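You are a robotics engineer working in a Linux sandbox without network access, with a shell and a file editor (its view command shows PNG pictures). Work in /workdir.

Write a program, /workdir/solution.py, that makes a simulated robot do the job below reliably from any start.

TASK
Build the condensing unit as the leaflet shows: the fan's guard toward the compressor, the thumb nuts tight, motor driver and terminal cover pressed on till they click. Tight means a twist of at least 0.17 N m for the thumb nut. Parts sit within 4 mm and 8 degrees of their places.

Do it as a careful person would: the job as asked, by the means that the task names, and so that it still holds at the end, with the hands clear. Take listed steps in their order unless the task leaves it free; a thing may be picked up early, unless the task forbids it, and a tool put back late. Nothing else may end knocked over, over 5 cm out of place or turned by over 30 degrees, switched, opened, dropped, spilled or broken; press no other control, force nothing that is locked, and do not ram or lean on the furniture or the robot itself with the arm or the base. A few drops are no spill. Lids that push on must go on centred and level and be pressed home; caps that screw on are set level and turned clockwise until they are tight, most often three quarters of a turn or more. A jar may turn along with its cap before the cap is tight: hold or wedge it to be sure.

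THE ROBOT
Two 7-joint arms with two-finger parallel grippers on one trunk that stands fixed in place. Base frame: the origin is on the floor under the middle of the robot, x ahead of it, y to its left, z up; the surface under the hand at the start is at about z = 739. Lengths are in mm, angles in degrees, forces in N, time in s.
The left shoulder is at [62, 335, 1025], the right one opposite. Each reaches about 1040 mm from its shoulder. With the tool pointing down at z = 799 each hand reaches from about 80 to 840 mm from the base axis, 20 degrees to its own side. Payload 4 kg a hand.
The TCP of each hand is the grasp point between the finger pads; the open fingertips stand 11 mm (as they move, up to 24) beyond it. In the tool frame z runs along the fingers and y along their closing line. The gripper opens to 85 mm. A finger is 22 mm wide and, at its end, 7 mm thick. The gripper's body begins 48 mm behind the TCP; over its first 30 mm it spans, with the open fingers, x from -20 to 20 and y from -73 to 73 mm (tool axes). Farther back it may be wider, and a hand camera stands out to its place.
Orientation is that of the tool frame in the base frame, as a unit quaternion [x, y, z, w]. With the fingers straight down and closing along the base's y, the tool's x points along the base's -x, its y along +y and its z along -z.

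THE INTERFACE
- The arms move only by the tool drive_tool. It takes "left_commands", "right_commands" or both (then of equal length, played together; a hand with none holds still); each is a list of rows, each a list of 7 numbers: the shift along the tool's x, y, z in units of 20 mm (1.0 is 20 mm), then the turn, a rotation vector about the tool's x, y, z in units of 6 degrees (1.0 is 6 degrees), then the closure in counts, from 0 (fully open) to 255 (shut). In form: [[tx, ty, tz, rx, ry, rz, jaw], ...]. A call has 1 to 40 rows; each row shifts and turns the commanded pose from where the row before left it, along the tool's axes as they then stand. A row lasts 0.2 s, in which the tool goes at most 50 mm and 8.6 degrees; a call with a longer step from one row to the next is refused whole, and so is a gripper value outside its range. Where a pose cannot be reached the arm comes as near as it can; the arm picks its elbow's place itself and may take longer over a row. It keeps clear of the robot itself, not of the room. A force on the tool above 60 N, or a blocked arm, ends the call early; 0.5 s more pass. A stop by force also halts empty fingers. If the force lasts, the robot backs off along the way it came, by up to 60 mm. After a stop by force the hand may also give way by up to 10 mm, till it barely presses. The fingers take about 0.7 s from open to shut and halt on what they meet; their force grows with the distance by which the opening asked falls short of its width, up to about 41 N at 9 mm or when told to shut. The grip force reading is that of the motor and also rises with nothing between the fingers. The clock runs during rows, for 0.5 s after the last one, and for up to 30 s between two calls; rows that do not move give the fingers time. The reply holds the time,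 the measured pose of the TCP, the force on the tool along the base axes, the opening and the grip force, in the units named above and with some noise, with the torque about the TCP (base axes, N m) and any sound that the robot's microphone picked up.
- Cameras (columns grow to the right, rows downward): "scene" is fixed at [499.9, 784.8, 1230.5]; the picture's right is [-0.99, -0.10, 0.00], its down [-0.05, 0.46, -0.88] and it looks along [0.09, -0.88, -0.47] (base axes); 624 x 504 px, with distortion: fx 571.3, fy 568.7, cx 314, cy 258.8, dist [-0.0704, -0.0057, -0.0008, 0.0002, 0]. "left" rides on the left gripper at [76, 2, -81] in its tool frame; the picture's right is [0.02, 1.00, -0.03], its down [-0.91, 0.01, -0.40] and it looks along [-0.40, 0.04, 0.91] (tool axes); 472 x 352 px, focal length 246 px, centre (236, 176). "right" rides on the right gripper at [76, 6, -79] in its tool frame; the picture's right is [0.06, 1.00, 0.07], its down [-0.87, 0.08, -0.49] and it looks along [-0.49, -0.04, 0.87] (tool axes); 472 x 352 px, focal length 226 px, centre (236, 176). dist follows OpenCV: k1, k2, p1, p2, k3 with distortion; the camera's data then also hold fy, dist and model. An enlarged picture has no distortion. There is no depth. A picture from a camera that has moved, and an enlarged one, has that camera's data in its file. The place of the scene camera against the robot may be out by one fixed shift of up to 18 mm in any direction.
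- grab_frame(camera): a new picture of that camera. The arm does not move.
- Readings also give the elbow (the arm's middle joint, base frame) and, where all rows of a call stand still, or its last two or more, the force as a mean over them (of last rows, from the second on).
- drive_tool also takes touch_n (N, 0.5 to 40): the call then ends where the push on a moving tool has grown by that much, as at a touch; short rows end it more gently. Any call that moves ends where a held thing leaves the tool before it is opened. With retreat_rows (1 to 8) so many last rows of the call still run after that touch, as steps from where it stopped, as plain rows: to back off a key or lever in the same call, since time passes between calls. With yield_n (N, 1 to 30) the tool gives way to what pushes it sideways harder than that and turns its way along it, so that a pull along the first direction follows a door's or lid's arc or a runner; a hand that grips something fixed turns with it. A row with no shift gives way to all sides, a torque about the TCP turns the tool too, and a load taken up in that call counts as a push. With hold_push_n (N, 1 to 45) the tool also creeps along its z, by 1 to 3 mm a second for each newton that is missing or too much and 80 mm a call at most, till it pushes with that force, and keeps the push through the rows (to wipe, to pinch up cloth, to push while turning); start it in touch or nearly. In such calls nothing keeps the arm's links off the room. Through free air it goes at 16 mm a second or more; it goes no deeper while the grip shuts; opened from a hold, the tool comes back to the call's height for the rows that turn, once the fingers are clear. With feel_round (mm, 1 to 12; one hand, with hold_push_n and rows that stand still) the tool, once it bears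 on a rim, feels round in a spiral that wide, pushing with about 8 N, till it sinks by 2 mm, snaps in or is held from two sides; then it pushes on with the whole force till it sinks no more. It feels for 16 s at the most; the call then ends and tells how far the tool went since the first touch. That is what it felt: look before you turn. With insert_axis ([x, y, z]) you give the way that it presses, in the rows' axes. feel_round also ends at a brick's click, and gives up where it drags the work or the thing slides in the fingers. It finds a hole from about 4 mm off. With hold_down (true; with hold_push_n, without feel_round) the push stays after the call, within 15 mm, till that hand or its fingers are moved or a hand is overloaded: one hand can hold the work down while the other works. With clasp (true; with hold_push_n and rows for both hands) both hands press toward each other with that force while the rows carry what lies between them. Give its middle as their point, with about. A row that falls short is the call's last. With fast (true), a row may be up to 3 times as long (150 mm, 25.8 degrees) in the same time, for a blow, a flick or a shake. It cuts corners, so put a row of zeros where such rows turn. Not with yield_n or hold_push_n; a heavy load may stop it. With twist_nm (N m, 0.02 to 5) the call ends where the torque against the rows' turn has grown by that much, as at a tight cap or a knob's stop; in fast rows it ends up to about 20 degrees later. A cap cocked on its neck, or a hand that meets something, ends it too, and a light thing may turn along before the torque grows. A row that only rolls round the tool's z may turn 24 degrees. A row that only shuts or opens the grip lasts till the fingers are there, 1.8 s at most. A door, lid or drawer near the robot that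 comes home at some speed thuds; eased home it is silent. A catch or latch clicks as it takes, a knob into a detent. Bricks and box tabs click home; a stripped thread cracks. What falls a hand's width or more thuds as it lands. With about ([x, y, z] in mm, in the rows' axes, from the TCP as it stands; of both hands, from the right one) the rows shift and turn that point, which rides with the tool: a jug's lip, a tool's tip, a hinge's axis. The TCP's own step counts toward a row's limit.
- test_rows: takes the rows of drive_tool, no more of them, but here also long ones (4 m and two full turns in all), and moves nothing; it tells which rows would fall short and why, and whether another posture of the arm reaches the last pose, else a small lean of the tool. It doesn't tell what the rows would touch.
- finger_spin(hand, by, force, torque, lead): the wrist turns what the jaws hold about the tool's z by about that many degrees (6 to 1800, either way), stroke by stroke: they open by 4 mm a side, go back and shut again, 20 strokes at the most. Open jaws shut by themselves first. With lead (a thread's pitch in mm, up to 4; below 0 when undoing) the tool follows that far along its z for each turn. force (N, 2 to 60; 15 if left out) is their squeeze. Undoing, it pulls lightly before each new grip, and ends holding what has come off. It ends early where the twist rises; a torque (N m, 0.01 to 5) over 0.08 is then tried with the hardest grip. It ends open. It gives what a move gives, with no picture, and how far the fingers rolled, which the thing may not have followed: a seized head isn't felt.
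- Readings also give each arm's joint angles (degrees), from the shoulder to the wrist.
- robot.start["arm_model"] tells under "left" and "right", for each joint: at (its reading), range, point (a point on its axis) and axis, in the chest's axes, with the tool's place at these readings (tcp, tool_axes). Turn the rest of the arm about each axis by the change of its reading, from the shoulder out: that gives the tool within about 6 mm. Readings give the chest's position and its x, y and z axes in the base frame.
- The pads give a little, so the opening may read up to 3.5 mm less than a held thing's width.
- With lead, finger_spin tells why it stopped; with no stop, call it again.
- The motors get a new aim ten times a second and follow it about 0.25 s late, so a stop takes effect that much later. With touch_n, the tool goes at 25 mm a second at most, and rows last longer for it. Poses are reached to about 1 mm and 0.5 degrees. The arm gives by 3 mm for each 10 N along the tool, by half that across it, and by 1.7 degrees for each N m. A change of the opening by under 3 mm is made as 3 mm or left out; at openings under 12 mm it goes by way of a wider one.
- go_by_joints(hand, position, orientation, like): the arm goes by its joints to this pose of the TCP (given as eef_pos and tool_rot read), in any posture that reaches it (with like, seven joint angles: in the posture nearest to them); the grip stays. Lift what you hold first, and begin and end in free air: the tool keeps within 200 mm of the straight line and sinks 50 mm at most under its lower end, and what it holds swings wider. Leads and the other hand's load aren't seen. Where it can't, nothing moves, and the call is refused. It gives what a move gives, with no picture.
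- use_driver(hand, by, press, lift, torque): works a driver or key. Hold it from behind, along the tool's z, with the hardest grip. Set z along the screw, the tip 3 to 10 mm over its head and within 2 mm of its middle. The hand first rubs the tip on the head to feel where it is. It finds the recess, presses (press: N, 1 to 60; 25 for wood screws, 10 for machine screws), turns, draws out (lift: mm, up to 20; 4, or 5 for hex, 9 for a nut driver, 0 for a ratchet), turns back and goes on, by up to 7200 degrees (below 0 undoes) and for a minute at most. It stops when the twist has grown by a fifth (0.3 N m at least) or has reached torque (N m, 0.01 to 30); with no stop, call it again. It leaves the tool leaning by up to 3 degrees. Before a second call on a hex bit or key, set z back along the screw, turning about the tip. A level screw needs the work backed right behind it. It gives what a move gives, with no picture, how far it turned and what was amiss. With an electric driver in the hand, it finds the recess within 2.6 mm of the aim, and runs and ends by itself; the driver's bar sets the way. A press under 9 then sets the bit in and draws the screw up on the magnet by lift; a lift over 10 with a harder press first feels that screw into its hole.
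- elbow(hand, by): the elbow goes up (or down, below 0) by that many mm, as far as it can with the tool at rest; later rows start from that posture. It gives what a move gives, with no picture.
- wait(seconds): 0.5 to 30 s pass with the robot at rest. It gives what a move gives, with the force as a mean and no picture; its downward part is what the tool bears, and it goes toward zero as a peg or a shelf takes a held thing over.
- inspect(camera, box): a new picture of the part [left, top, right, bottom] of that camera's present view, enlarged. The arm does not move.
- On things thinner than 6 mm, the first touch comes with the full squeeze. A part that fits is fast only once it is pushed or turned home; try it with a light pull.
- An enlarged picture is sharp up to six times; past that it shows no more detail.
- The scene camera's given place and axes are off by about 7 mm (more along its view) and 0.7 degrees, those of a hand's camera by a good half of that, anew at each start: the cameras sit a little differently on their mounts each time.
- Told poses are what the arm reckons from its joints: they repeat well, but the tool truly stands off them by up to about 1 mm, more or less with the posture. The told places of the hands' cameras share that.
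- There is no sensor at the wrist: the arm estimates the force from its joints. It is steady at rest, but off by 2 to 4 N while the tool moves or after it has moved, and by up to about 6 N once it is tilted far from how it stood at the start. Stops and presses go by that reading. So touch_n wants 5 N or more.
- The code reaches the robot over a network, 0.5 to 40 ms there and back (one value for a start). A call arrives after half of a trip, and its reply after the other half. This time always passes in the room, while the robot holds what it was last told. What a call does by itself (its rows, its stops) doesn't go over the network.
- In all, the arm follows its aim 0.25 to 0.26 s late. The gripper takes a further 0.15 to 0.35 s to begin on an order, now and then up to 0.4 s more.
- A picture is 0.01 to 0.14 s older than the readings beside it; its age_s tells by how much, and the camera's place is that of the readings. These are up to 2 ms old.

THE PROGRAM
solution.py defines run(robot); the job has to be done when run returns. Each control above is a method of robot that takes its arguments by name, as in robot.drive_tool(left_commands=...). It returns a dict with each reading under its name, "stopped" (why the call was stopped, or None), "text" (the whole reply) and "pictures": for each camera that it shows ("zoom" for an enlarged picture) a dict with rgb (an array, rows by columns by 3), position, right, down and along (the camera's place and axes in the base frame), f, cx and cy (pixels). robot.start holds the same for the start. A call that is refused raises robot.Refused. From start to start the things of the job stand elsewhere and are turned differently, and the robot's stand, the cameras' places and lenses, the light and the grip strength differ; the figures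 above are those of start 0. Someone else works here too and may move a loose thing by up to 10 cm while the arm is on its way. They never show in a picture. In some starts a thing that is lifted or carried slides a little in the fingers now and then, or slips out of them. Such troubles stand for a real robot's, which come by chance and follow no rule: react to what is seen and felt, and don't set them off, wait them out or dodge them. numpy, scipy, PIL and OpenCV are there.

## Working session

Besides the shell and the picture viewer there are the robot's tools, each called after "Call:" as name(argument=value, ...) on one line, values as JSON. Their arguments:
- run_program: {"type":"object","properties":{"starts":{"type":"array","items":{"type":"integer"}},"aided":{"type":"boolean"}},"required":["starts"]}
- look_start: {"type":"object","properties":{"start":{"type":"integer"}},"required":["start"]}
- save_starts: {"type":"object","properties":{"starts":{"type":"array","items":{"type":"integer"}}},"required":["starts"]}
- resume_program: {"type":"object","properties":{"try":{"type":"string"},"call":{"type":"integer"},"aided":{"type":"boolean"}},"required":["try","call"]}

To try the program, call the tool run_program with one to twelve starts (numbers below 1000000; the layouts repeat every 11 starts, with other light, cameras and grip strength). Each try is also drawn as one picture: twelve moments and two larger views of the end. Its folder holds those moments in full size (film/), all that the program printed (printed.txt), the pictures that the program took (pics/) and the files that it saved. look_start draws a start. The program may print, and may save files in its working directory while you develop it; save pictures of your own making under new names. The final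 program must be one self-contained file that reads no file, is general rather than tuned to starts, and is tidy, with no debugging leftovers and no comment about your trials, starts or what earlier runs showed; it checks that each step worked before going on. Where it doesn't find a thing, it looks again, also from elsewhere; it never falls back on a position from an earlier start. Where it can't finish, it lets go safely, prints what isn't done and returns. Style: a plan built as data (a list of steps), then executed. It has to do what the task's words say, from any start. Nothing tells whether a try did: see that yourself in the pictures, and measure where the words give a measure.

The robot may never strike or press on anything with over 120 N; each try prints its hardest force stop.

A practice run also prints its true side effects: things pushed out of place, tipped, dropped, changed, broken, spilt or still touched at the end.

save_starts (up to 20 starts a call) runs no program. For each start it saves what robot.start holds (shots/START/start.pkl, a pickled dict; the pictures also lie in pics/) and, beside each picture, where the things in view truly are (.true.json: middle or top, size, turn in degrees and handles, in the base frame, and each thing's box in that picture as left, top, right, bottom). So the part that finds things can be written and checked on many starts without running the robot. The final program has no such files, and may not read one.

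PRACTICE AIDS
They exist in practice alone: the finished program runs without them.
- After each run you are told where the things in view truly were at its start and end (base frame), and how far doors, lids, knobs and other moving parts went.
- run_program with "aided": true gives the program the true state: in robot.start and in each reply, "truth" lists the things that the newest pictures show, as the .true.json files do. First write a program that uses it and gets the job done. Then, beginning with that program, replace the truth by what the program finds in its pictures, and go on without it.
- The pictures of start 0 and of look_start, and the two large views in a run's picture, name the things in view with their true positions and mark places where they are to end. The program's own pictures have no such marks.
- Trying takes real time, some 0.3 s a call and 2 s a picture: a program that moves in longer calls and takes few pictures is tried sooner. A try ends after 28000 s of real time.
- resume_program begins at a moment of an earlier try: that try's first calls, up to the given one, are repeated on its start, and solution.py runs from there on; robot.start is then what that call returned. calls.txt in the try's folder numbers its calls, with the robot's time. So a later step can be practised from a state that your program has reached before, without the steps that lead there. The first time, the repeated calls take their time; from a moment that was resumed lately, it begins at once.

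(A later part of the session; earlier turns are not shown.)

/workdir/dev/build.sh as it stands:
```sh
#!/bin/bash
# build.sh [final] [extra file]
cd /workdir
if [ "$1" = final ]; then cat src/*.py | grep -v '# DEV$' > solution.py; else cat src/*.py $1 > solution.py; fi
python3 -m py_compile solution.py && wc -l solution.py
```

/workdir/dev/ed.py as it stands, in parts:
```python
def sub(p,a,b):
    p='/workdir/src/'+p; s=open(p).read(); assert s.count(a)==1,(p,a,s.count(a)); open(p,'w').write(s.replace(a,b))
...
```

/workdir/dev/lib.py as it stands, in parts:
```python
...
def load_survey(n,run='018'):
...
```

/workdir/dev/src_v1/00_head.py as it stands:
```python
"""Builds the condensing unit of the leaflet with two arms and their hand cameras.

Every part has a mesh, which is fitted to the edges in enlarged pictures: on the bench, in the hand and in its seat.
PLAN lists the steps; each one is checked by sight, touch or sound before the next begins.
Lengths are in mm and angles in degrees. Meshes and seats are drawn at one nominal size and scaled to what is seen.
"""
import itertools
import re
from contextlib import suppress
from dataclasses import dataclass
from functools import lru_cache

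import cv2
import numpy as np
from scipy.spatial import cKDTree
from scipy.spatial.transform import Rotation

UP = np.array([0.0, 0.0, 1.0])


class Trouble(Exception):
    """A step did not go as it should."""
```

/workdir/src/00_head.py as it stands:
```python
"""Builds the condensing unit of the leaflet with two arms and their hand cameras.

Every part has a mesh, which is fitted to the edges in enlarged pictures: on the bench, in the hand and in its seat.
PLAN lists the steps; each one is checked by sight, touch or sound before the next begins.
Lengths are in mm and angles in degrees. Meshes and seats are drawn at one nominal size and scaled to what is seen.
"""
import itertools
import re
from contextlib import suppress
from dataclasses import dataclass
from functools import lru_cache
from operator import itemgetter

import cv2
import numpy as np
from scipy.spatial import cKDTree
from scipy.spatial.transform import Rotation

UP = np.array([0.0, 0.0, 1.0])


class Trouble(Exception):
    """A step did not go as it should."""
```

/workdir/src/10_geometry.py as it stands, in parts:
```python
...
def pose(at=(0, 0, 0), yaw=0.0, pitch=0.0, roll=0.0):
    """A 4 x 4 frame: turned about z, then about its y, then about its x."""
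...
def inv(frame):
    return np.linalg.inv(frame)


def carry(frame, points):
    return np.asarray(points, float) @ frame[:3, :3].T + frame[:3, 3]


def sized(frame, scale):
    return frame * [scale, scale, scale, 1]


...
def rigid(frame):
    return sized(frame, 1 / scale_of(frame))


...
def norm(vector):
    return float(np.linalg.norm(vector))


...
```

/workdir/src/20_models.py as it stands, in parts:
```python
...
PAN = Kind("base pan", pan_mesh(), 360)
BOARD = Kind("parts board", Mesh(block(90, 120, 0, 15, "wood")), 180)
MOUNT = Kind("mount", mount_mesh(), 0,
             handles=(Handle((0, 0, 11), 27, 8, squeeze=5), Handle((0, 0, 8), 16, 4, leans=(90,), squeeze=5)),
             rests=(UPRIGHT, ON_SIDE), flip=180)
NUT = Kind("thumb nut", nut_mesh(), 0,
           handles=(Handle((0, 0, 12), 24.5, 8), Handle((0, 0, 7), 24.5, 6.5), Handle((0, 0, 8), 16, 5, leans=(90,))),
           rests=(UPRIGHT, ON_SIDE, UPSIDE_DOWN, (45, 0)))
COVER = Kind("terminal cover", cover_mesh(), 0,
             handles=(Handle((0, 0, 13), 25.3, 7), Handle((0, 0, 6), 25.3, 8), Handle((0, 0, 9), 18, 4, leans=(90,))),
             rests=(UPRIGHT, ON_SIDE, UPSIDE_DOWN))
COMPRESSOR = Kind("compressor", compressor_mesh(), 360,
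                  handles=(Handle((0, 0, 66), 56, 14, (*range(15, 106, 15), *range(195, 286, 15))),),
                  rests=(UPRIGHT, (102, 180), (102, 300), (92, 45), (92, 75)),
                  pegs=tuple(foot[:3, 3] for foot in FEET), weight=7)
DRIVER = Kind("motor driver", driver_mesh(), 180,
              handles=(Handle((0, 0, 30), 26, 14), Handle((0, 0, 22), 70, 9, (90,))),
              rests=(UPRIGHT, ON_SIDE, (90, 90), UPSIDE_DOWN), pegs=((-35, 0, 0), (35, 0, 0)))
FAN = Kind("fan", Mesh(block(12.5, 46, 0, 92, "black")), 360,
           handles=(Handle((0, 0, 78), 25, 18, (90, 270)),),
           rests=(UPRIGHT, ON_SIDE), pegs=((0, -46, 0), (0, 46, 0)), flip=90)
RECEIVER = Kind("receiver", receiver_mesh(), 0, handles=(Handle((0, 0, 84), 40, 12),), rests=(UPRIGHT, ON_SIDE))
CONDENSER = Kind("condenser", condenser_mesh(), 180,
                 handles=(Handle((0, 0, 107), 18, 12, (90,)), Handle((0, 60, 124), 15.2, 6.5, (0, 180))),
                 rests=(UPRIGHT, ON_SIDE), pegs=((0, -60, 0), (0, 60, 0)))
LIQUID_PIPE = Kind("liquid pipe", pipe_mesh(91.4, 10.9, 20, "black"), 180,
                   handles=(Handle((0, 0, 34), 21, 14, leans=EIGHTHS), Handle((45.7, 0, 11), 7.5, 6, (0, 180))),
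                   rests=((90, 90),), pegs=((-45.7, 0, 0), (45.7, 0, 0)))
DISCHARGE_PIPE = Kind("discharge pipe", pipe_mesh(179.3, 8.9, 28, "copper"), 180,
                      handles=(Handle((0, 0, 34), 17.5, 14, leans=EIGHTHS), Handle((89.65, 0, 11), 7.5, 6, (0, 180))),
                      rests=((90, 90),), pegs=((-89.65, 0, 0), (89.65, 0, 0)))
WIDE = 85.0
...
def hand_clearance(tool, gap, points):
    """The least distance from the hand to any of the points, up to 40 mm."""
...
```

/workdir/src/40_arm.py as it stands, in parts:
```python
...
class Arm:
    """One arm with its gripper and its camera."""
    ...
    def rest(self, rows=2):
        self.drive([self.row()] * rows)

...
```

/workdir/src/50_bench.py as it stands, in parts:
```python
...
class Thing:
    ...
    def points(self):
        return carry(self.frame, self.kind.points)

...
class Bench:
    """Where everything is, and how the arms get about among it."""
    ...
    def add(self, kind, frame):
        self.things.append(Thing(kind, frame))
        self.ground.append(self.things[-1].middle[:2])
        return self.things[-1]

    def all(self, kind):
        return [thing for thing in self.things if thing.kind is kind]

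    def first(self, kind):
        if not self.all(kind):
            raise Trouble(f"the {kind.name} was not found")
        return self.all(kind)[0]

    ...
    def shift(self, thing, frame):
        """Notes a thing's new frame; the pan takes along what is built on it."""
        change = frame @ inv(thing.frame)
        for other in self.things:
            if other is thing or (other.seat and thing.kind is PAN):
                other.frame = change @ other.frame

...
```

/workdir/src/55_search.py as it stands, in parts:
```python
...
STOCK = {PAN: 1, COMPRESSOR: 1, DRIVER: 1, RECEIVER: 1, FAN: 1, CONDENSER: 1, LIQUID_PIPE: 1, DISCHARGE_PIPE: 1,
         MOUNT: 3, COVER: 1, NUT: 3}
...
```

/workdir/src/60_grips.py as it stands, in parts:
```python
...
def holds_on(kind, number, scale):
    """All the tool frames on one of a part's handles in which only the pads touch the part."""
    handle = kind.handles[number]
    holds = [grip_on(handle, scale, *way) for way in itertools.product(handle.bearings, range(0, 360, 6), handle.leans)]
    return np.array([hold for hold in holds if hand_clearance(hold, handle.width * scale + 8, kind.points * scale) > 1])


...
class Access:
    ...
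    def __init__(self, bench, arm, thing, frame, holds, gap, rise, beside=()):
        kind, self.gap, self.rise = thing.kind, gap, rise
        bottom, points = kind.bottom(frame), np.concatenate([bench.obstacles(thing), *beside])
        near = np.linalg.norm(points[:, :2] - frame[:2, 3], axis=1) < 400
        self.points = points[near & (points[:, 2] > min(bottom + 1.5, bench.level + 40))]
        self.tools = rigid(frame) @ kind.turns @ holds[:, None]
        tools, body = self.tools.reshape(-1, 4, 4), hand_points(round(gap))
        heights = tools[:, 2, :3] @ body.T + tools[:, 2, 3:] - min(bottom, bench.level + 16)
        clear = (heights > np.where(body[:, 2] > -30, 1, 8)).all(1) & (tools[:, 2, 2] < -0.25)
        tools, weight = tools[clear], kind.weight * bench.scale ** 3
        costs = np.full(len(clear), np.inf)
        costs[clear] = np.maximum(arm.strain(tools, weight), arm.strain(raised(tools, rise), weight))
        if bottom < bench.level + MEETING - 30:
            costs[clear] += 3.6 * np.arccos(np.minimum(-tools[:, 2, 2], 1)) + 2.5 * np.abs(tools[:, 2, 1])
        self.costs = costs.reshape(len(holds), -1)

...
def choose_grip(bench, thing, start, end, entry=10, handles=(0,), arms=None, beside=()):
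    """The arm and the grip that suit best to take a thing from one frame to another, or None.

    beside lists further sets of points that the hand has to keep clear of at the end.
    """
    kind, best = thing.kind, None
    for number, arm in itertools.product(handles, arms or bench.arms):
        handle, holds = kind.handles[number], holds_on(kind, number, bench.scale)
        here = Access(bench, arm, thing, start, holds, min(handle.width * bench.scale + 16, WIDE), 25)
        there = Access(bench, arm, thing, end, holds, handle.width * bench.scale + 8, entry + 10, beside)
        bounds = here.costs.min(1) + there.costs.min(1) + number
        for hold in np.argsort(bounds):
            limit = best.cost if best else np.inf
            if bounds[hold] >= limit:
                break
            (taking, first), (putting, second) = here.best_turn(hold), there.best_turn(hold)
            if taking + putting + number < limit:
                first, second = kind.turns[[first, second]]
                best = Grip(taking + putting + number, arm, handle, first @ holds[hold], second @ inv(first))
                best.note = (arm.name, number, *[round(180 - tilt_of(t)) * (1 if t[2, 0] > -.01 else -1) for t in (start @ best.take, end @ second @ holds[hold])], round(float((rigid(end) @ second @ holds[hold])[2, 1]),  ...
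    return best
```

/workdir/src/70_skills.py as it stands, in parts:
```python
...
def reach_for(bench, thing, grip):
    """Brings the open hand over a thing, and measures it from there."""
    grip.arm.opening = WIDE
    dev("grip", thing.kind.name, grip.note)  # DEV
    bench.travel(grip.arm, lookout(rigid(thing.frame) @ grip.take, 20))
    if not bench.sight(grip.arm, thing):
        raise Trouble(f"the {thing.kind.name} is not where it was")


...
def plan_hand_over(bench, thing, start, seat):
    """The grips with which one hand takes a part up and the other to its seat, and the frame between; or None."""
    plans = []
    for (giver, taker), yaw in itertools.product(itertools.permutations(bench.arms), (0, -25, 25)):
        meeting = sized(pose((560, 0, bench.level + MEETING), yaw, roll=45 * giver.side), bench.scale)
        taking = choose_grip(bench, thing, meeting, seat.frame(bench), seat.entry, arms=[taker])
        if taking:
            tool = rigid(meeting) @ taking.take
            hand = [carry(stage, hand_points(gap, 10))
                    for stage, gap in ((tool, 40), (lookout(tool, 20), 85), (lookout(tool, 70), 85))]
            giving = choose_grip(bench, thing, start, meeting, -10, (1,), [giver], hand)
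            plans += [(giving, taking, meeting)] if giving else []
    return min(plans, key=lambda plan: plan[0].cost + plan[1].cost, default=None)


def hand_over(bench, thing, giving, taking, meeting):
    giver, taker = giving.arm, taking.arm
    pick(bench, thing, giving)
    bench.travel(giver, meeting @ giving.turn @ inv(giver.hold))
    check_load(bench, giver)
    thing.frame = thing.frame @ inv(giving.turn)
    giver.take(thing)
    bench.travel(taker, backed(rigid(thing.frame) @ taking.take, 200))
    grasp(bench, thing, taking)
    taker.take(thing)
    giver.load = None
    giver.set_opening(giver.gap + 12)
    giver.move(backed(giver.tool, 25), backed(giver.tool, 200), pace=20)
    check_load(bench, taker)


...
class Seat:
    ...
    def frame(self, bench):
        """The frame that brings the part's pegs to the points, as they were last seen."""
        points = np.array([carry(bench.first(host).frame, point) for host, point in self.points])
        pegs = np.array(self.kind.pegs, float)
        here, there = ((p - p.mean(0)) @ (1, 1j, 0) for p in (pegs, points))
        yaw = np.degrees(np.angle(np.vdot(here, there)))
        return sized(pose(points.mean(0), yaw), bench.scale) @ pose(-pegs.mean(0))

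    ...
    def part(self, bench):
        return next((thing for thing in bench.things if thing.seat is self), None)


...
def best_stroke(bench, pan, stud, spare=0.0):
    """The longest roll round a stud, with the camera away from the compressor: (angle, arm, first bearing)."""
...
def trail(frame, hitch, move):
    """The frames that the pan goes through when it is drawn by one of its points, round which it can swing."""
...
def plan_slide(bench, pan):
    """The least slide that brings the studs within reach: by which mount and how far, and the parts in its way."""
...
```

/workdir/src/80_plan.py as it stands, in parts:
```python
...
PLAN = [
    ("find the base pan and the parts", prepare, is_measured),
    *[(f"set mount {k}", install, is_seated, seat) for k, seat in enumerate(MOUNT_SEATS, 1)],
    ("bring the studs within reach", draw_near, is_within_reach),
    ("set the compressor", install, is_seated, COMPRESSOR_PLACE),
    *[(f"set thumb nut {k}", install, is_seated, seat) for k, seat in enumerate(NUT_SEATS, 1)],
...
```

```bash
    os.makedirs('states', exist_ok=True); pickle.dump((name, bench.level, bench.scale, bench.ground, [(names[id(t.kind)], t.frame, t.seat and seats().index(t.seat), t.fast, t.fallen) for t in bench.things], [(a.correction, a.opening, a.load and bench.things.index(a.load), a.hold) for a in bench.arms]), open(f'states/{COUNT[1]}.pkl', 'wb'))  # DEV
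def resume(bench):  # DEV
    if STATE is None: return  # DEV
    name, bench.level, bench.scale, bench.ground, things, arms = STATE  # DEV
    bench.things = [Thing(globals()[n], f, None if s is None else seats()[s], *rest) for n, f, s, *rest in things]  # DEV
    for a, (c, o, l, h) in zip(bench.arms, arms): a.correction, a.opening, a.load, a.hold = c, o, None if l is None else bench.things[l], h  # DEV
    if name == 'trouble' and hasattr(a.robot, 'Refused'): recover(bench)  # DEV
'''
open(f,'w').write(s)
EOF
dev/build.sh
```

```text
def sub(p,a,b):
    p='/workdir/src/'+p; s=open(p).read(); assert s.count(a)==1,(p,a,s.count(a)); open(p,'w').write(s.replace(a,b))
def between(p,a,b,new):
    p='/workdir/src/'+p; s=open(p).read(); i=s.index(a); j=s.index(b,i+1) if b else len(s); open(p,'w').write(s[:i]+new+s[j:])
PLAN = [s for s in PLAN if s[1] is not tighten]
import base64
STATE = pickle.loads(base64.b64decode(b'gASVPw0AAAAAAAAoR0CHGAAAAAAARz/uGZmZmZmaXZQojAVtb3VudJSMFm51bXB5Ll9jb3JlLm11bHRpYXJyYXmUjAxfcmVjb25zdHJ1Y3SUk5SMBW51bXB5lIwHbmRhcnJheZSTlEsAhZRDAWKUh5RSlChLAUsESwSGlGgFjAVkdHlwZZSTlIwCZjiUiYiHlFKUKEsDjAE8lE5OTkr/////Sv////9LAHSUYolDgPDZsRZhBbG/KjYfDFIG7j+WPPWInedVv9OcO6/ohIlAs2BH8DkG7r9DicRS3QSxvzrbEQsKPHQ/EMzOimWBYMDRyT6q/stzPyh5tMAfkls/3rSODn0Z7j+fHQ793mmHQAAAAAAAAAAAAAAAAAAAAAAAAAAAAAAAAAAAAAAAAPA/lHSUYoiHlGgBaARoB0sAhZRoCYeUUpQoSwFLBEsEhpRoEYlDgHIYoRFNktk/EW2us94/6z+B62gAMjoyP50r5wjCdYhAHY/QEt0/678k3vwmTZLZP7e8LCgXRlO/qrwPkvhlbMBP0LPOWGJTv+iVZRQ6PzA/yv/TIJgZ7j9YFUE/YmqHQAAAAAAAAAAAAAAAAAAAAAAAAAAAAAAAAAAAAAAAAPA/lHSUYoiHlGgBaARoB0sAhZRoCYeUUpQoSwFLBEsEhpRoEYlDgDEcvOFDkNk/MN/aiVhA6z9XH+dZW0lCP4rqX3t9Z4ZAb2V/JldA679Ilvw3PpDZP1AendbQ/lk/fHCbpEHHYsB55vyKDqdTP5vEjHgUUVO/1q2HfZYZ7j/2QJFe+WmHQAAAAAAAAAAAAAAAAAAAAAAAAAAAAAAAAAAAAAAAAPA/lHSUYoiHlIwKY29tcHJlc3NvcpRoBGgHSwCFlGgJh5RSlChLAUsESwSGlGgRiUOAfgDrGtAbxT9TvjjXJaLtPwWNO1T4rnO/l6Ab+uokiEDm4c4ELqLtvz1qVIgAG8U/vuwBaVEUdL9efYq2SStlwLz6pB1UUXC/tghMLxXmdj8Cbq7tZBnuPxANreLH6odAAAAAAAAAAAAAAAAAAAAAAAAAAAAAAAAAAAAAAAAA8D+UdJRiiIeUjANmYW6UaARoB0sAhZRoCYeUUpQoSwFLBEsEhpRoEYlDgJaZmZmZGd6/63RZzz4R6j8AAAAAAAAAgAAAAAAA2IVA63RZzz4R6r+WmZmZmRnevwAAAAAAAAAAAAAAAADAXEAAAAAAAAAAgAAAAAAAAAAAmpmZmZkZ7j8AAAAAABiHQAAAAAAAAAAAAAAAAAAAAAAAAAAAAAAAAAAAAAAAAPA/lHSUYomHlIwJY29uZGVuc2VylGgEaAdLAIWUaAmHlFKUKEsBSwRLBIaUaBGJQ4Aki5O3vs6gPxXhxuznFO6/AAAAAAAAAAAAAAAAAIiFQBXhxuznFO4/JIuTt77OoD8AAAAAAAAAAAAAAAAA4G9AAAAAAAAAAIAAAAAAAAA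AAJqZmZmZGe4/AAAAAABIh0AAAAAAAAAAAAAAAAAAAAAAAAAAAAAAAAAAAAAAAADwP5R0lGKJh5SMCHJlY2VpdmVylGgEaAdLAIWUaAmHlFKUKEsBSwRLBIaUaBGJQ4CRwRwbI43WP9+UXwaC6Os/AAAAAAAAAAAAAAAAAHiHQN+UXwaC6Ou/kcEcGyON1j8AAAAAAAAAgAAAAAAAYGhAAAAAAAAAAIAAAAAAAAAAAJqZmZmZGe4/AAAAAABIh0AAAAAAAAAAAAAAAAAAAAAAAAAAAAAAAAAAAAAAAADwP5R0lGKJh5SMDmRpc2NoYXJnZSBwaXBllGgEaAdLAIWUaAmHlFKUKEsBSwRLBIaUaBGJQ4AV4cbs5xTuvyyLk7e+zqC/AAAAAAAAAAAAAAAAAJiFQCyLk7e+zqA/FeHG7OcU7r8AAAAAAAAAAAAAAAAAsHNAAAAAAAAAAIAAAAAAAAAAAJqZmZmZGe4/AAAAAABIh0AAAAAAAAAAAAAAAAAAAAAAAAAAAAAAAAAAAAAAAADwP5R0lGKJh5SMC2xpcXVpZCBwaXBllGgEaAdLAIWUaAmHlFKUKEsBSwRLBIaUaBGJQ4AV4cbs5xTuvyyLk7e+zqC/AAAAAAAAAAAAAAAAAOCDQCyLk7e+zqA/FeHG7OcU7r8AAAAAAAAAAAAAAAAAYGhAAAAAAAAAAIAAAAAAAAAAAJqZmZmZGe4/AAAAAABIh0AAAAAAAAAAAAAAAAAAAAAAAAAAAAAAAAAAAAAAAADwP5R0lGKJh5SMCXRodW1iIG51dJRoBGgHSwCFlGgJh5RSlChLAUsESwSGlGgRiUOAjGceth/MsL8qFxtd1AbuPwAAAAAAAACAAAAAAAAQfkAqFxtd1Abuv4xnHrYfzLC/AAAAAAAAAAAAAAAAADBwwAAAAAAAAACAAAAAAAAAAACamZmZmRnuPwAAAAAAGIdAAAAAAAAAAAAAAAAAAAAAAAAAAAAAAAAAAAAAAAAA8D+UdJRiiYeUaFVoBGgHSwCFlGgJh5RSlChLAUsESwSGlGgRiUOAQXNr2vCW1D87f8g85UjsPwAAAAAAAAAAAAAAAAD4gkA7f8g85Ujsv0Fza9rwltQ/AAAAAAAAAIAAAAAAABiBwAAAAAAAAACAAAAAAAAAAACamZmZmRnuPwAAAAAAGIdAAAAAAAAAAAAAAAAAAAAAAAAAAAAAAAAAAAAAAAAA8D+UdJRiiYeUaFVoBGgHSwCFlGgJh5RSlChLAUsESwSGlGgRiUOAKsDYVOKZkDyamZmZmRnuPwAAAAAAAAAAAAAAAABYgUCamZmZmRnuvyrA2FTimZA8AAAAAAAAAIAAAAAAANB3wAAAAAAAAACAAAAAAAAAAACamZmZmRnuPwAAAAAAGIdAAAAAAAAAAAAAAAAAAAAAAAAAAAAAAAAAAAAAAAAA8D+UdJRiiYeUjA50ZXJtaW5hbCBjb3ZlcpRoBGgHSwCFlGgJh5RSlChLAUsESwSGlGgRiUOAeJjd0loB379T26cE/czpPwAAAAAAAACAAAAAAAAgf0BT26cE/czpv3iY3dJaAd+/AAAAAAAAAAAAAAAAAABzwAAAAAAAAACAAAAAAAAAAACamZmZmRnuPwAAAAAAGIdAAAAAAAAAAAAAAAAAAAAAAAAAAAAAAAAAAAAAAAAA8D+UdJRiiYeUjAxtb3RvciBkcml2ZXKUaARoB0sAhZRoCYeUUpQoSwFLBEsEhpRoEYlDgASFUTGlR+s/rrFW9w1x2T8AAAAAAAAAAAAAAAAAGIZArrFW9w1x2b8EhVExpUfrPwAAAAAAAACAAAAAAABQgMAAAAAAAAAAgAAAAAAAAAAAmpmZmZkZ7j8AAAAAABiHQAAAAAAAAAAAAAAAAAAAAAAAAAAAAAAAAAAAAAAAAPA/lHSUYomHlIwIYmFzZSBwYW6UaARoB0sAhZRoCYeUUpQoSwFLBEsEhpRoEYlDgObQOTYY68U/4PfmrdeY7T94bTMxkuNlPtiapNu+L4dApvfmrdeY7b9r0Tk2GOvFP+MoPvPdcH6+RZZ2CfAvWcCV+fy5s+x/vhbziHM74VS+f4z3V5oZ7j8cL0P9/xeHQAAAAAAAAAAAAAAAAAAAAAAAAAAAAAAAAAAAAAAAAPA/lHSUYomHlGVdlCgoaARoB0sAhZRoCYeUUpQoSwFLBEsEhpRoEYlDgN/KkjLA/+8/0sL2V9Tqfz+Pm42JLkA4PwB+3RS3puu/j/orlznqf7/4M4Xhvf/vP49K8lrFJFm/APCOx64i2L9FcxqDnQg5v43TwV97GFk/3dkLZv3/7z8AJjQcTZEFQAAAAAAAAAAAAAAAAAAAAAAAAAAAAAAAAAAAAAAAAPA/lHSUYkdAVUAAAAAAAE5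oBGgHSwCFlGgJh5RSlChLAUsESwSGlGgRiUOAAAAAAAAA8D8AAAAAAAAAAAAAAAAAAAAAAAAAAAAAAAAAAAAAAAAAAAAAAAAAAPA/AAAAAAAAAAAAAAAAAAAAAAAAAAAAAAAAAAAAAAAAAAAAAAAAAADwPwAAAAAAAAAAAAAAAAAAAAAAAAAAAAAAAAAAAAAAAAAAAAAAAAAA8D+UdJRidJQoaARoB0sAhZRoCYeUUpQoSwFLBEsEhpRoEYlDgHpYYuDq/+8/PlNEF2ysbL9XmMDovw1nP4Ccoj58xwdABeSlgIL1bD9GG8u0T//vP3IqzK39jIm/gNrJ7OSDEsCGupW5rLFmv0fIPgQkkok/jkmAgVT/7z8Aihx5PTQIwAAAAAAAAAAAAAAAAAAAAAAAAAAAAAAAAAAAAAAAAPA/lHSUYkdATzMzMzMzM05oBGgHSwCFlGgJh5RSlChLAUsESwSGlGgRiUOARXsFKpG1zr8JxwGK62TsP9NdkwvDj8k/QE6ExQMwK8C33ye3VxHtP/SgHGzQP88/wlL7mQnKej8AnLuKwvXav1LHqQnxYKe/QclwFgPmyD/YnL1Jv2ntv5g9lzUFZFFAAAAAAAAAAAAAAAAAAAAAAAAAAAAAAAAAAAAAAAAA8D+UdJRidJRldJQu'))
COUNT[1] = 89
import sys,glob,base64
f=glob.glob(f'/workdir/runs/{sys.argv[1]}/states/{sys.argv[2]}.pkl')[0]
open('/workdir/dev/state.py','w').write(f"import base64\nSTATE = pickle.loads(base64.b64decode({base64.b64encode(open(f,'rb').read())!r}))\nCOUNT[1] = {sys.argv[2]}\n")
1950 solution.py
```

```bash
cd /workdir && cat > /tmp/e2.py <<'EOF'
exec(open('/workdir/dev/ed.py').read())
sub('00_head.py','import re\n','import re\nfrom collections import Counter\n')
sub('60_grips.py','''    """All the tool frames on one of a part's handles in which only the pads touch the part."""
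''','''    """All the tool frames on one of a part's handles in which only the pads touch the part, at its nominal size."""
''')
sub('60_grips.py','''    return np.array([hold for hold in holds if hand_clearance(hold, handle.width * scale + 8, kind.points * scale) > 1])
''','''    holds = [hold for hold in holds if hand_clearance(hold, handle.width * scale + 8, kind.points * scale) > 1]
    return sized(pose(), 1 / scale) @ holds
''')
sub('60_grips.py','rigid(frame) @ kind.turns','frame @ kind.turns')
sub('60_grips.py','(rigid(end) @ second','(end @ second')
f='/workdir/src/70_skills.py'; s=open(f).read()
s=s.replace('rigid(thing.frame) @ grip.take','thing.frame @ grip.take').replace('rigid(meeting) @','meeting @').replace('rigid(thing.frame) @ taking','thing.frame @ taking')
open(f,'w').write(s)
EOF
python3 /tmp/e2.py; grep -n "rigid(" src/*.py | grep -v DEV
cat > dev/seed.py <<'EOF'

NAMES = {"compressor mount": MOUNT, "small compressor": COMPRESSOR, "guarded fan": FAN, "finned condenser": CONDENSER, "small receiver": RECEIVER, "discharge pipe": DISCHARGE_PIPE, "liquid pipe": LIQUID_PIPE, "thumb nut": NUT, "terminal cover": COVER, "motor driver": DRIVER, "base pan": PAN, "parts board": BOARD}
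def seed(bench, truths):
    seen = {(t['name'], tuple(t['centre'])): t for tr in truths for t in tr if t['name'] in NAMES}.values()
    pan = next(t for t in seen if t['name'] == 'base pan')
    bench.scale = pan['size'][0] / 320; bench.level = pan['foot_top_z'][0]
    for t in seen:
        k = NAMES[t['name']]
        T = sized(pose((*t['centre'][:2], t['foot_top_z'][0]), t['yaw']), bench.scale)
        if k is COMPRESSOR: T = T @ pose((-15.5, 0, 0))
        bench.add(k, T)
def save(): pass
EOF
cat > dev/plan_test.py <<'EOF'
exec(open('dev/lib.py').read())
out=[]
def dev(*a): out.append(a[-1])
for n in range(11):
    b,wide,zoom=load_survey(n); t0=time.time(); out=[]; pan=b.first(PAN)
    for name,action,done,*args in PLAN[1:]:
        if action is install:
            seat,=args; frame=seat.frame(b)
            t=min([t for t in b.all(seat.kind) if not t.seat],key=lambda t:norm(t.at-frame[:3,3]))
            o=choose_grip(b,t,t.frame,frame,seat.entry); o=o and o.note; t.frame=frame; t.seat=seat
            out.append(seat.kind.name.split()[-1][:4]+':'+(f'{o[0][0]}{o[2]}'+(f'/{o[4]}' if o[4] else '')+f'({o[5]+o[6]:.0f})' if o else 'NONE'))
        elif action is draw_near and not done(b):
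            t1=time.time(); m,move,hit=plan_slide(b,pan); b.shift(pan,trail(pan.frame,carry(inv(pan.frame),m.at),move)[-1]); out.append(round(time.time()-t1,1))
        elif action is tighten: a=best_stroke(b,pan.frame,args[0].points[0][1][:2]); out.append(f'{a[1].name[0]}{a[0]}')
    print(n,*out,round(time.time()-t0))
EOF
python3 dev/plan_test.py
```

```text
src/10_geometry.py:42:def rigid(frame):
src/55_search.py:55:    far, near = (carry(inv(rigid(seen)), view.eye)[2] for view, seen in zip(views, frames))
0 moun:r18(3) moun:r6(1) moun:r0(0) ((-70, -15, 0), array([ 47., -36.,  12.]), -8.820495244164093, []) 1.2 comp:r0(0) nut:r0(2) nut:r0(1) nut:r6(1) r60 r60 r54 driv:r0(4) cove:r0(4) fan:l12(2) rece:l6(1) cond:l24(10) pipe:l6(3) pipe:l22/-0.4(13) 4
1 moun:l18(2) moun:r12(2) moun:l6(1) ((-60, 30, 0), array([47., 72., 12.]), -10.580764621080377, []) 1.1 comp:l42(22) nut:l0(4) nut:r12(2) nut:l24(3) l60 l60 l60 driv:r30(9) cove:r18(6) fan:l12(2) rece:l0(0) cond:l18(10) pipe:l0(1) pipe:l12(4) 3
2 moun:r24(4) moun:r12(2) moun:r6(1) ((-140, 90, 0), array([ 47., -36.,  12.]), -28.287123295752536, []) 4.2 comp:r6(1) nut:r0(2) nut:r6(1) nut:r-6(1) r60 l60 r60 driv:r6(4) cove:r0(4) fan:l24(3) rece:l0(0) cond:l0(8) pipe:l0(1) pipe:l18(7) 7
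3 moun:l6(1) moun:r12(4) moun:r6(1) ((-30, 0, 0), array([ 47., -36.,  12.]), -4.3884672249275525, []) 0.7 comp:r30(4) nut:l0(5) nut:r6(1) nut:l0(0) l60 l60 r60 driv:r-42(10) cove:r12(5) fan:l0(0) rece:l0(0) cond:l0(8) pipe:l0(2) pipe:l0(2) 4
4 moun:l30(4) moun:r18(3) moun:r6(1) ((-120, 0, 0), array([ 47., -36.,  12.]), -17.529903560002168, ['thumb nut']) 7.3 comp:r12(2) nut:NONE nut:r0(1) nut:r0(1) r60 r60 r60 driv:r0(3) cove:r0(4) fan:l0(0) rece:l6(2) cond:l0(7) pipe:l0(1) pipe:l-23/-0.4(13) 14
5 moun:r18(2) moun:r6(1) moun:r0(0) ((-90, 0, 0), array([47., 72., 12.]), -13.143029638617776, []) 1.5 comp:r6(1) nut:r0(4) nut:r0(1) nut:r-6(1) r60 r60 r60 driv:r0(3) cove:r0(4) fan:l18(2) rece:l6(1) cond:l18(8) pipe:l0(1) pipe:l-23/0.4(12) 4
6 moun:r12(2) moun:r0(0) moun:r0(0) ((-30, 0, 0), array([ 47., -36.,  12.]), -3.2788887846983386, []) 0.7 comp:r6(1) nut:r0(4) nut:r0(1) nut:r-6(1) r60 r60 r60 driv:r0(3) cove:r0(4) fan:l18(2) rece:l6(2) cond:l18(8) pipe:l0(4) pipe:l22/0.4(13) 2
7 moun:l18(2) moun:r18(2) moun:r12(2) ((-100, 0, 0), array([ 47., -36.,  12.]), -14.692370258731714, []) 1.8 comp:r-54(8) nut:l12(12) nut:l0(0) nut:r0(1) l60 r60 r60 driv:r12(5) cove:r6(4) fan:l0(0) rece:l0(0) cond:l0(6) pipe:l0(1) pipe:l0(2) 5
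8 moun:r18(3) moun:r6(1) moun:r0(1) ((-80, -15, 0), array([47., 72., 12.]), -13.577761479479605, []) 1.4 comp:r6(1) nut:r0(2) nut:r6(1) nut:r0(1) r60 r60 r60 driv:r0(4) cove:r0(4) fan:l12(2) rece:l0(0) cond:l0(9) pipe:l0(1) pipe:l22/-0.4(14) 4
9 moun:l0(0) moun:l0(0) moun:l0(0) comp:l12(2) nut:l-6(2) nut:l0(0) nut:l6(1) l60 l60 l50 driv:l-30(9) cove:l0(4) fan:l0(0) rece:l0(0) cond:l0(8) pipe:l0(1) pipe:l0(1) 2
10 moun:r6(1) moun:r0(0) moun:r0(0) ((-20, 0, 0), array([ 47., -36.,  12.]), -1.2010134149933407, []) 0.7 comp:r12(2) nut:r0(4) nut:r0(1) nut:r0(1) r60 r60 r60 driv:r0(2) cove:r0(3) fan:l30(4) rece:l18(2) cond:l30(11) pipe:r24(5) pipe:r47/-0.4(19) 4
```

```bash
cd /workdir && cat > dev/drop.py <<'EOF'
_follow, _drive, _checkpoint = Bench.follow, Arm.drive, checkpoint
DROP = dict(step=None, done=set(), rng=None, cut=None, kinds=None, far=0.6)
def checkpoint(bench, name):
    if name != 'trouble': DROP['step'] = name
    _checkpoint(bench, name)
def follow(self, arm, goal):
    if DROP['rng'] is None: DROP['rng'] = np.random.default_rng(int(abs(arm.mount[0, 3]) * 1e4))
    if arm.load and DROP['step'] not in DROP['done'] and str(DROP['step']).startswith('set') and (DROP['kinds'] is None or arm.load.kind in DROP['kinds']):
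        DROP['done'].add(DROP['step']); DROP['cut'] = DROP['rng'].uniform(0, DROP['far'])
    _follow(self, arm, goal)
def drive(self, rows, **options):
    if DROP['cut'] is None: return _drive(self, rows, **options)
    k, DROP['cut'] = int(DROP['cut'] * len(rows)), None
    rows = [list(r) for r in rows[:k + 2]]
    for r in rows[k:]: r[6] = float(max(3 * (WIDE - self.gap - 12), 0))
    _drive(self, rows); self.rest(3)
    dev('INJECTED DROP', self.load.kind.name, self.load.middle)
    return False
Bench.follow, Arm.drive = follow, drive
DROP['kinds'] = [k for k in STOCK if k is not FAN]
EOF
dev/build.sh "dev/notight.py dev/drop.py"; ls runs/021_start13
```

```text
1973 solution.py
calls.txt
dev.txt
film
film.png
log.txt
pics
printed.txt
snaps
solution.py
states
truth.pkl
```

Call:
run_program(starts=[0,9], aided=true)

```text
start 0: the program ran to its end; ended at 945 s after 371 calls; force stops 0; side effects: none; picture: runs/022_start0/film.png
truly, at the start (base frame, mm): compressor mount middle [553.0, -300.0, 746.0], turned -79.0 degrees; compressor mount middle [604.0, -345.0, 746.0], turned -85.0 degrees; compressor mount middle [514.0, -421.0, 746.0], turned -91.0 degrees; small compressor middle [696.0, -388.0, 792.0], turned -118.0 degrees; guarded fan middle [699.0, 115.0, 782.0], turned -120.0 degrees; finned condenser middle [689.0, 255.0, 806.0], turned 88.0 degrees; small receiver middle [751.0, 195.0, 806.0], turned -68.0 degrees; discharge pipe middle [691.0, 315.0, 764.0], turned 178.0 degrees; liquid pipe middle [636.0, 195.0, 765.0], turned 178.0 degrees; thumb nut middle [481.0, -259.0, 746.0], turned -94.0 degrees; thumb nut middle [607.0, -547.0, 746.0], turned -70.0 degrees; thumb nut middle [555.0, -381.0, 746.0], turned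 -90.0 degrees; terminal cover middle [498.0, -304.0, 747.0], turned -121.0 degrees; motor driver middle [707.0, -522.0, 762.0], turned -25.0 degrees; base pan middle [742.0, -101.0, 759.0], turned -80.0 degrees; leaflet middle [931.0, -515.0, 863.0], turned -123.0 degrees
truly, at the end (base frame, mm): compressor mount middle [705.0, -249.0, 758.0], turned -84.0 degrees; compressor mount middle [755.0, -161.0, 758.0], turned -38.0 degrees; compressor mount middle [653.0, -162.0, 758.0], turned -74.0 degrees; small compressor middle [703.0, -206.0, 819.0], turned -90.0 degrees; guarded fan middle [699.0, 115.0, 782.0], turned -120.0 degrees; finned condenser middle [689.0, 255.0, 806.0], turned 88.0 degrees; small receiver middle [751.0, 195.0, 806.0], turned -68.0 degrees; discharge pipe middle [691.0, 315.0, 764.0], turned 178.0 degrees; liquid pipe middle [636.0, 195.0, 765.0], turned 178.0 degrees; thumb nut middle [667.0, -207.0, 758.0], turned -139.0 degrees; thumb nut middle [607.0, -547.0, 746.0], turned -70.0 degrees; thumb nut middle [555.0, -381.0, 746.0], turned -90.0 degrees; terminal cover middle [498.0, -304.0, 747.0], turned -121.0 degrees; motor driver middle [707.0, -522.0, 762.0], turned -25.0 degrees
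Trouble with 'set mount 1': the right arm was stopped on its way.
Trouble with 'set mount 2': the right arm was stopped on its way.
Trouble with 'set mount 3': the right arm was stopped on its way.
Trouble with 'set the compressor': the right arm was stopped on its way.
Trouble with 'set thumb nut 1': the right arm was stopped on its way.
Trouble with 'set thumb nut 1': the hands can't move the thumb nut as it lies.
Trouble with 'set thumb nut 1': the hands can't move the thumb nut as it lies.
Trouble with 'set thumb nut 1': the hands can't move the thumb nut as it lies.
Trouble with 'set thumb nut 1': the hands can't move the thumb nut as it lies.
Trouble with 'set thumb nut 1': the hands can't move the thumb nut as it lies.
Trouble with 'set thumb nut 1': the hands can't move the thumb nut as it lies.
Not done: set thumb nut 1; set thumb nut 2; set thumb nut 3; set the motor driver; press the motor driver home; set the terminal cover; press the terminal cover home; set the fan; set the receiver; set the condenser; set the liquid pipe; set the discharge pipe.

start 9: the program ran to its end; ended at 1629 s after 670 calls; force stops 0; side effects: none; picture: runs/022_start9/film.png
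truly, at the start (base frame, mm): compressor mount middle [484.0, 213.0, 746.0], turned -57.0 degrees; compressor mount middle [588.0, 276.0, 746.0], turned -17.0 degrees; compressor mount middle [544.0, 156.0, 746.0], turned -70.0 degrees; small compressor middle [783.0, 341.0, 795.0], turned -60.0 degrees; guarded fan middle [393.0, 640.0, 784.0], turned -45.0 degrees; finned condenser middle [385.0, 845.0, 809.0], turned 127.0 degrees; small receiver middle [477.0, 836.0, 809.0], turned -141.0 degrees; discharge pipe middle [346.0, 896.0, 765.0], turned -143.0 degrees; liquid pipe middle [380.0, 758.0, 766.0], turned -143.0 degrees; thumb nut middle [695.0, 234.0, 746.0], turned -38.0 degrees; thumb nut middle [605.0, 189.0, 746.0], turned -88.0 degrees; thumb nut middle [606.0, 99.0, 746.0], turned -54.0 degrees; terminal cover middle [652.0, 52.0, 747.0], turned -37.0 degrees; motor driver middle [883.0, 279.0, 763.0], turned 27.0 degrees; base pan middle [523.0, 436.0, 759.0], turned -13.0 degrees; parts board middle [387.0, 841.0, 745.0], turned -53.0 degrees
truly, at the end (base frame, mm): compressor mount middle [665.0, 423.0, 758.0], turned -37.0 degrees; compressor mount middle [585.0, 497.0, 758.0], turned 41.0 degrees; compressor mount middle [561.0, 391.0, 758.0], turned -72.0 degrees; small compressor middle [619.0, 433.0, 823.0], turned -12.0 degrees; guarded fan middle [454.0, 473.0, 796.0], turned -13.0 degrees; finned condenser middle [570.0, 663.0, 749.0], turned 150.0 degrees; small receiver middle [487.0, 375.0, 815.0], turned -12.0 degrees; discharge pipe middle [346.0, 896.0, 765.0], turned -143.0 degrees; liquid pipe middle [380.0, 758.0, 766.0], turned -143.0 degrees; thumb nut middle [585.0, 496.0, 786.0], turned 74.0 degrees; thumb nut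 middle [665.0, 423.0, 786.0], turned -78.0 degrees; thumb nut middle [562.0, 391.0, 786.0], turned -31.0 degrees; terminal cover middle [614.0, 428.0, 859.0], turned 45.0 degrees; motor driver middle [617.0, 337.0, 775.0], turned 167.0 degrees; base pan middle [523.0, 436.0, 759.0], turned -13.0 degrees
Trouble with 'set mount 1': the left arm was stopped on its way.
Trouble with 'set mount 2': the left arm was stopped on its way.
Trouble with 'set mount 3': the left arm was stopped on its way.
Trouble with 'set the compressor': the left arm was stopped on its way.
Trouble with 'set thumb nut 1': the left arm was stopped on its way.
Trouble with 'set thumb nut 2': the left arm was stopped on its way.
Trouble with 'set thumb nut 3': the left arm was stopped on its way.
Trouble with 'set the motor driver': the left arm was stopped on its way.
Trouble with 'set the terminal cover': the left arm was stopped on its way.
Trouble with 'set the receiver': the left arm was stopped on its way.
Trouble with 'set the condenser': the left arm was stopped on its way.
Trouble with 'set the condenser': the condenser has slipped.
Trouble with 'set the condenser': the condenser has slipped.
Trouble with 'set the condenser': the hands can't move the condenser as it lies.
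Trouble with 'set the condenser': the hands can't move the condenser as it lies.
Trouble with 'set the condenser': the hands can't move the condenser as it lies.
Trouble with 'set the condenser': the hands can't move the condenser as it lies.
Not done: set the condenser; set the liquid pipe; set the discharge pipe.
```

```bash
cd /workdir; grep -E "INJECT|examine|colour|TROUBLE|==|draw|dragged" runs/022_start0/dev.txt | cut -c1-190 | head -50; grep -A1 dragged runs/022_start0/dev.txt; echo; grep -E "INJECT|examine|colour|TROUBLE|grip cond|hand cond" runs/022_start9/dev.txt | cut -c1-210 | grep -v "was stopped"
```

```text
[2] == find the base pan and the parts 1
[42]   colour compressor [ 693.18 -387.83  793.88] 0.64
[45]   colour motor driver [ 705.   -520.    763.88] 0.6
[47]   colour receiver [750.   195.   807.01] 0.6
[50]   colour fan [695.   120.   783.57] 0.63
[57]   colour condenser [695.   255.   807.01] 0.49
[59]   colour liquid pipe [635.   195.   767.11] 0.53
[61]   colour discharge pipe [695.   315.   766.17] 0.57
[62]   colour mount [ 605.   -345.    747.94] 0.73
[65]   colour mount [ 515.   -420.    747.94] 0.71
[66]   colour mount [ 555.   -300.    747.94] 0.71
[67]   colour terminal cover [ 500.   -305.    748.87] 0.92
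[68]   colour thumb nut [ 605.   -545.    747.94] 0.76
[70]   colour thumb nut [750.   185.   747.94] 0.66
[73]   colour thumb nut [ 485.   -255.    747.94] 0.65
[76]   colour thumb nut [915.   570.   747.94] 0.63
[79]   colour thumb nut [ 555.   -375.    747.94] 0.62
[82] == set mount 1 169
[91] INJECTED DROP mount [ 663.89 -298.15  793.52]
[91] TROUBLE the right arm was stopped on its way
[91] == trouble 184
[110] examine mount [ 663.89 -298.15  793.62] -> mount [ 655.03 -294.53  753.48] tilt 90.61 bottom 0.0 support 0.75
[110] == set mount 1 235
[160] == set mount 2 369
[169] INJECTED DROP mount [ 591.92 -288.46  789.4 ]
[169] TROUBLE the right arm was stopped on its way
[169] == trouble 383
[185] examine mount [ 591.92 -288.46  789.4 ] -> mount [ 565.04 -297.62  747.94] tilt 0.0 bottom 0.0 support 0.83
[185] == set mount 2 422
[200] == set mount 3 456
[209] INJECTED DROP mount [ 514.92 -421.78  782.93]
[209] TROUBLE the right arm was stopped on its way
[209] == trouble 468
[227] examine mount [ 514.92 -421.78  782.93] -> mount [ 514.32 -421.41  747.94] tilt 0.0 bottom 0.0 support 0.93
[227] == set mount 3 508
[242] == bring the studs within reach 544
[242] draw near ((-70, -15, 0), array([ 46., -36.,  12.]), -8.76301907068283, [])
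[248]   dragged None [ 7.3  4.6 -0.7]
[252] == set the compressor 571
[261] INJECTED DROP compressor [ 697.55 -385.57  823.91]
[261] TROUBLE the right arm was stopped on its way
[261] == trouble 592
[278] examine compressor [ 697.55 -385.57  823.91] -> compressor [ 685.53 -381.25  793.88] tilt 0.0 bottom 0.0 support 0.82
[278] == set the compressor 670
[294] == set thumb nut 1 713
[303] INJECTED DROP thumb nut [ 632.74 -204.44  871.41]
[303] TROUBLE the right arm was stopped on its way
[303] == trouble 729
[315] examine thumb nut [ 632.74 -204.44  871.41] -> mount [ 603.03 -210.77  754.51] tilt 99.81 bottom 0.0 support 0.66
[321]   colour thumb nut [655.  170.  751.5] 0.7
[248]   dragged None [ 7.3  4.6 -0.7]
[252] sight base pan [ 686.85 -118.2   740.43] -89.91 moved [ 0.22  3.4  -0.   -0.    0.   -1.98] support 0.78

[44]   colour compressor [782.07 341.12 796.72] 0.72
[48]   colour motor driver [860.   270.   764.56] 0.25
[49]   colour receiver [480.   825.   810.79] 0.54
[51]   colour fan [390.   635.   785.66] 0.87
[56]   colour condenser [415.   875.   810.79] 0.27
[57]   colour condenser [395.   850.   810.79] 0.26
[59]   colour liquid pipe [385.   760.   768.03] 0.64
[60]   colour discharge pipe [385.   920.   767.02] 0.6
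[61]   colour mount [590.   275.   747.47] 0.88
[63]   colour mount [485.   210.   747.47] 0.86
[64]   colour mount [545.   150.   747.47] 0.86
[65]   colour terminal cover [650.    55.   748.48] 0.95
[67]   colour thumb nut [605.   100.   747.47] 0.82
[68]   colour thumb nut [695.   235.   747.47] 0.8
[70]   colour thumb nut [605.   190.   747.47] 0.79
[80] INJECTED DROP mount [586.93 395.65 816.32]
[96] examine mount [586.93 395.65 816.32] -> mount [586.58 384.56 759.53] tilt 0.0 bottom 12.06 support 0.9
[120] INJECTED DROP mount [496.76 226.81 780.67]
[136] examine mount [496.76 226.81 780.67] -> mount [487.7  217.92 753.5 ] tilt 0.0 bottom 6.03 support 0.97
[160] INJECTED DROP mount [553.47 273.85 815.2 ]
[177] examine mount [553.47 273.85 815.2 ] -> mount [557.97 255.39 747.47] tilt 0.0 bottom 0.0 support 0.86
[201] INJECTED DROP compressor [783.13 342.53 828.61]
[215] examine compressor [783.13 342.33 828.61] -> compressor [768.38 336.42 796.72] tilt 0.0 bottom 0.0 support 0.8
[240] INJECTED DROP thumb nut [691.67 242.4  777.11]
[256] examine thumb nut [691.57 242.4  777.11] -> thumb nut [697.06 236.07 747.47] tilt 0.0 bottom 0.0 support 0.88
[280] INJECTED DROP thumb nut [640.82 328.55 844.11]
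[295] examine thumb nut [640.82 328.55 844.21] -> thumb nut [626.04 330.45 760.64] tilt 10.09 bottom 12.06 support 0.83
[320] INJECTED DROP thumb nut [602.19 132.88 785.41]
[331] examine thumb nut [602.19 132.88 785.41] -> thumb nut [606.15 107.13 747.47] tilt 0.0 bottom 0.0 support 0.86
[356] INJECTED DROP motor driver [850.34 345.9  798.89]
[367] examine motor driver [850.34 345.9  798.89] -> motor driver [855.86 335.69 764.56] tilt 0.0 bottom 0.0 support 0.91
[401] INJECTED DROP terminal cover [637.07 206.82 843.4 ]
[412] examine terminal cover [637.07 206.82 843.4 ] -> thumb nut [697.48 252.01 751.92] tilt 96.45 bottom 0.0 support 0.13
[418]   colour terminal cover [600.   150.   748.48] 0.94
[424] examine terminal cover [600.   150.   748.48] -> terminal cover [599.13 152.47 752.11] tilt 90.19 bottom 0.0 support 0.89
[487] INJECTED DROP receiver [482.11 654.6  868.73]
[500] examine receiver [482.11 654.5  868.73] -> receiver [455.35 651.57 761.49] tilt 88.23 bottom 0.0 support 0.23
[506]   colour receiver [385.   615.   759.53] 0.78
[512] examine receiver [385.   615.   759.53] -> receiver [383.6  615.73 760.87] tilt 88.82 bottom 0.0 support 0.89
[543] grip condenser ('left', 0, 0, 0, 0.0, 0.0, 7.4)
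[550] in hand condenser [-0.13 -0.48  0.08 -0.15  0.19 -0.04] support 0.92  [-0.25 -0.4   0.43 -0.41  0.12 -0.02] 0.91
[552] INJECTED DROP condenser [398.28 717.65 875.02]
[563] examine condenser [398.28 717.55 875.02] -> condenser [404.73 734.47 766.07] tilt 94.48 bottom 0.0 support 0.45
[568]   colour condenser [460.   675.   750.49] 0.72
[574] examine condenser [460.   675.   750.49] -> condenser [461.43 676.   752.18] tilt 89.4 bottom 0.0 support 0.83
[574] grip condenser ('left', 1, 53, -36, 0.0, 4.8, 2.4)
[582] in hand condenser [ 1.35 -0.53  0.03  0.08 -0.13 -0.59] support 0.35 slid [-17.49   0.53   9.85  -0.25   0.26  -0.79] 0.55
[582] TROUBLE the condenser has slipped
[599] examine condenser [462.2  675.45 750.96] -> condenser [461.65 675.33 752.51] tilt 88.76 bottom 0.0 support 0.77
[599] grip condenser ('left', 1, 47, -42, 0.0, 4.4, 2.8)
[607] in hand condenser [ 0.37 -0.03  0.02 -0.08  0.35 -0.52] support 0.34 slid [-1.32  0.26  2.48 -0.58 -6.66 -0.7 ] 0.83
[610] in hand condenser [-0.77  0.61 -0.01 -0.32 -0.46  0.54] support 0.25 slid [10.89  1.79 13.43 -9.16 14.47 -2.3 ] 0.47
[610] TROUBLE the condenser has slipped
[629] examine condenser [540. 680. 805.] -> condenser [561.09 687.85 752.05] tilt 89.76 bottom 0.0 support 0.44
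[635]   colour condenser [570.   665.   750.49] 0.66
[641] examine condenser [570.   665.   750.49] -> condenser [570.25 663.18 751.42] tilt 90.47 bottom 0.0 support 0.84
[641] TROUBLE the hands can't move the condenser as it lies
[648] TROUBLE the hands can't move the condenser as it lies
[655] TROUBLE the hands can't move the condenser as it lies
[662] TROUBLE the hands can't move the condenser as it lies
```

```bash
cd /workdir && grep -H "held thing left" runs/0{19,20,21,22}_*/log.txt | sed -E "s/runs.(.*).log.txt:([0-9]+) drive_tool (\{[^}]*\}) ([0-9.]+) (\[[^]]*\]).*(stopped in row [0-9]+).*/\1 \2 \3 \4 \5 \6/" | cut -c1-200; python3 dev/snaps.py 022_start0 examine_thumb_nut examine_mount; ls runs/022_start0/snaps | grep examine; grep -E "examine" runs/022_start0/dev.txt | tail -3; cat dev/snaps.py
```

```text
019_start3 110 {'right_commands': 18} 229.6 [712.9, 9.7, 893.0] stopped in row 15
021_start11 177 {'right_commands': 24} 341.1 [614.2, -336.0, 900.9] stopped in row 9
021_start11 319 {'left_commands': 30} 576.7 [634.6, 171.5, 939.7] stopped in row 8
021_start13 136 {'right_commands': 18} 267.4 [587.6, -38.1, 771.8] stopped in row 18
021_start14 225 {'right_commands': 23} 434.1 [683.1, -74.2, 934.5] stopped in row 12
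021_start16 122 {'left_commands': 16} 225.5 [585.4, 34.3, 781.9] stopped in row 16
021_start17 321 {'left_commands': 21} 560.6 [708.2, 325.8, 967.0] stopped in row 4
021_start18 126 {'left_commands': 16} 262.3 [574.8, 164.0, 783.4] stopped in row 15
021_start18 257 {'right_commands': 30} 559.6 [766.7, -325.5, 860.7] stopped in row 5
021_start19 130 {'left_commands': 15} 264.2 [577.8, 48.1, 769.8] stopped in row 15
021_start20 271 {'left_commands': 24} 440.3 [393.5, 753.4, 982.4] stopped in row 8
021_start21 260 {'left_commands': 25} 462.9 [662.1, -105.1, 991.6] stopped in row 21
021_start21 490 {'right_commands': 5} 937.9 [721.5, 308.0, 815.2] stopped in row 5
031_110_examine_mount.png
053_185_examine_mount.png
068_227_examine_mount.png
084_278_examine_compressor.png
095_315_examine_mount.png
096_328_examine_terminal_cover.png
097_335_examine_thumb_nut.png
[315] examine thumb nut [ 632.74 -204.44  871.41] -> mount [ 603.03 -210.77  754.51] tilt 99.81 bottom 0.0 support 0.66
[328] examine thumb nut [655.  170.  751.5] -> terminal cover [633.82 178.82 753.68] tilt 78.64 bottom 0.0 support 0.85
[335] examine thumb nut [ 670.  -205.   751.5] -> thumb nut [ 666.94 -206.86  759.53] tilt 177.99 bottom 11.25 support 0.85
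import sys,glob,cv2,numpy as np
run=glob.glob(f'/workdir/runs/{sys.argv[1]}*')[0]
ims=[]
for a in sys.argv[2:]:
    fs=sorted(glob.glob(f'{run}/snaps/{int(a):03d}_*')) if a.isdigit() else sorted(glob.glob(f'{run}/snaps/*{a}*'))
    for f in fs:
        im=cv2.imread(f); ims+=[im[:,i:i+472] for i in range(0,im.shape[1],472)]
c=min(len(ims),3 if len(ims)<=9 else 4)
while len(ims)%c: ims.append(ims[0]*0)
cv2.imwrite('/workdir/view/s.png',np.vstack([np.hstack(ims[i:i+c]) for i in range(0,len(ims),c)]))
```

```bash
cd /workdir && python3 dev/snaps.py 022_start0 95 96 97
```

```text
(no output)
```

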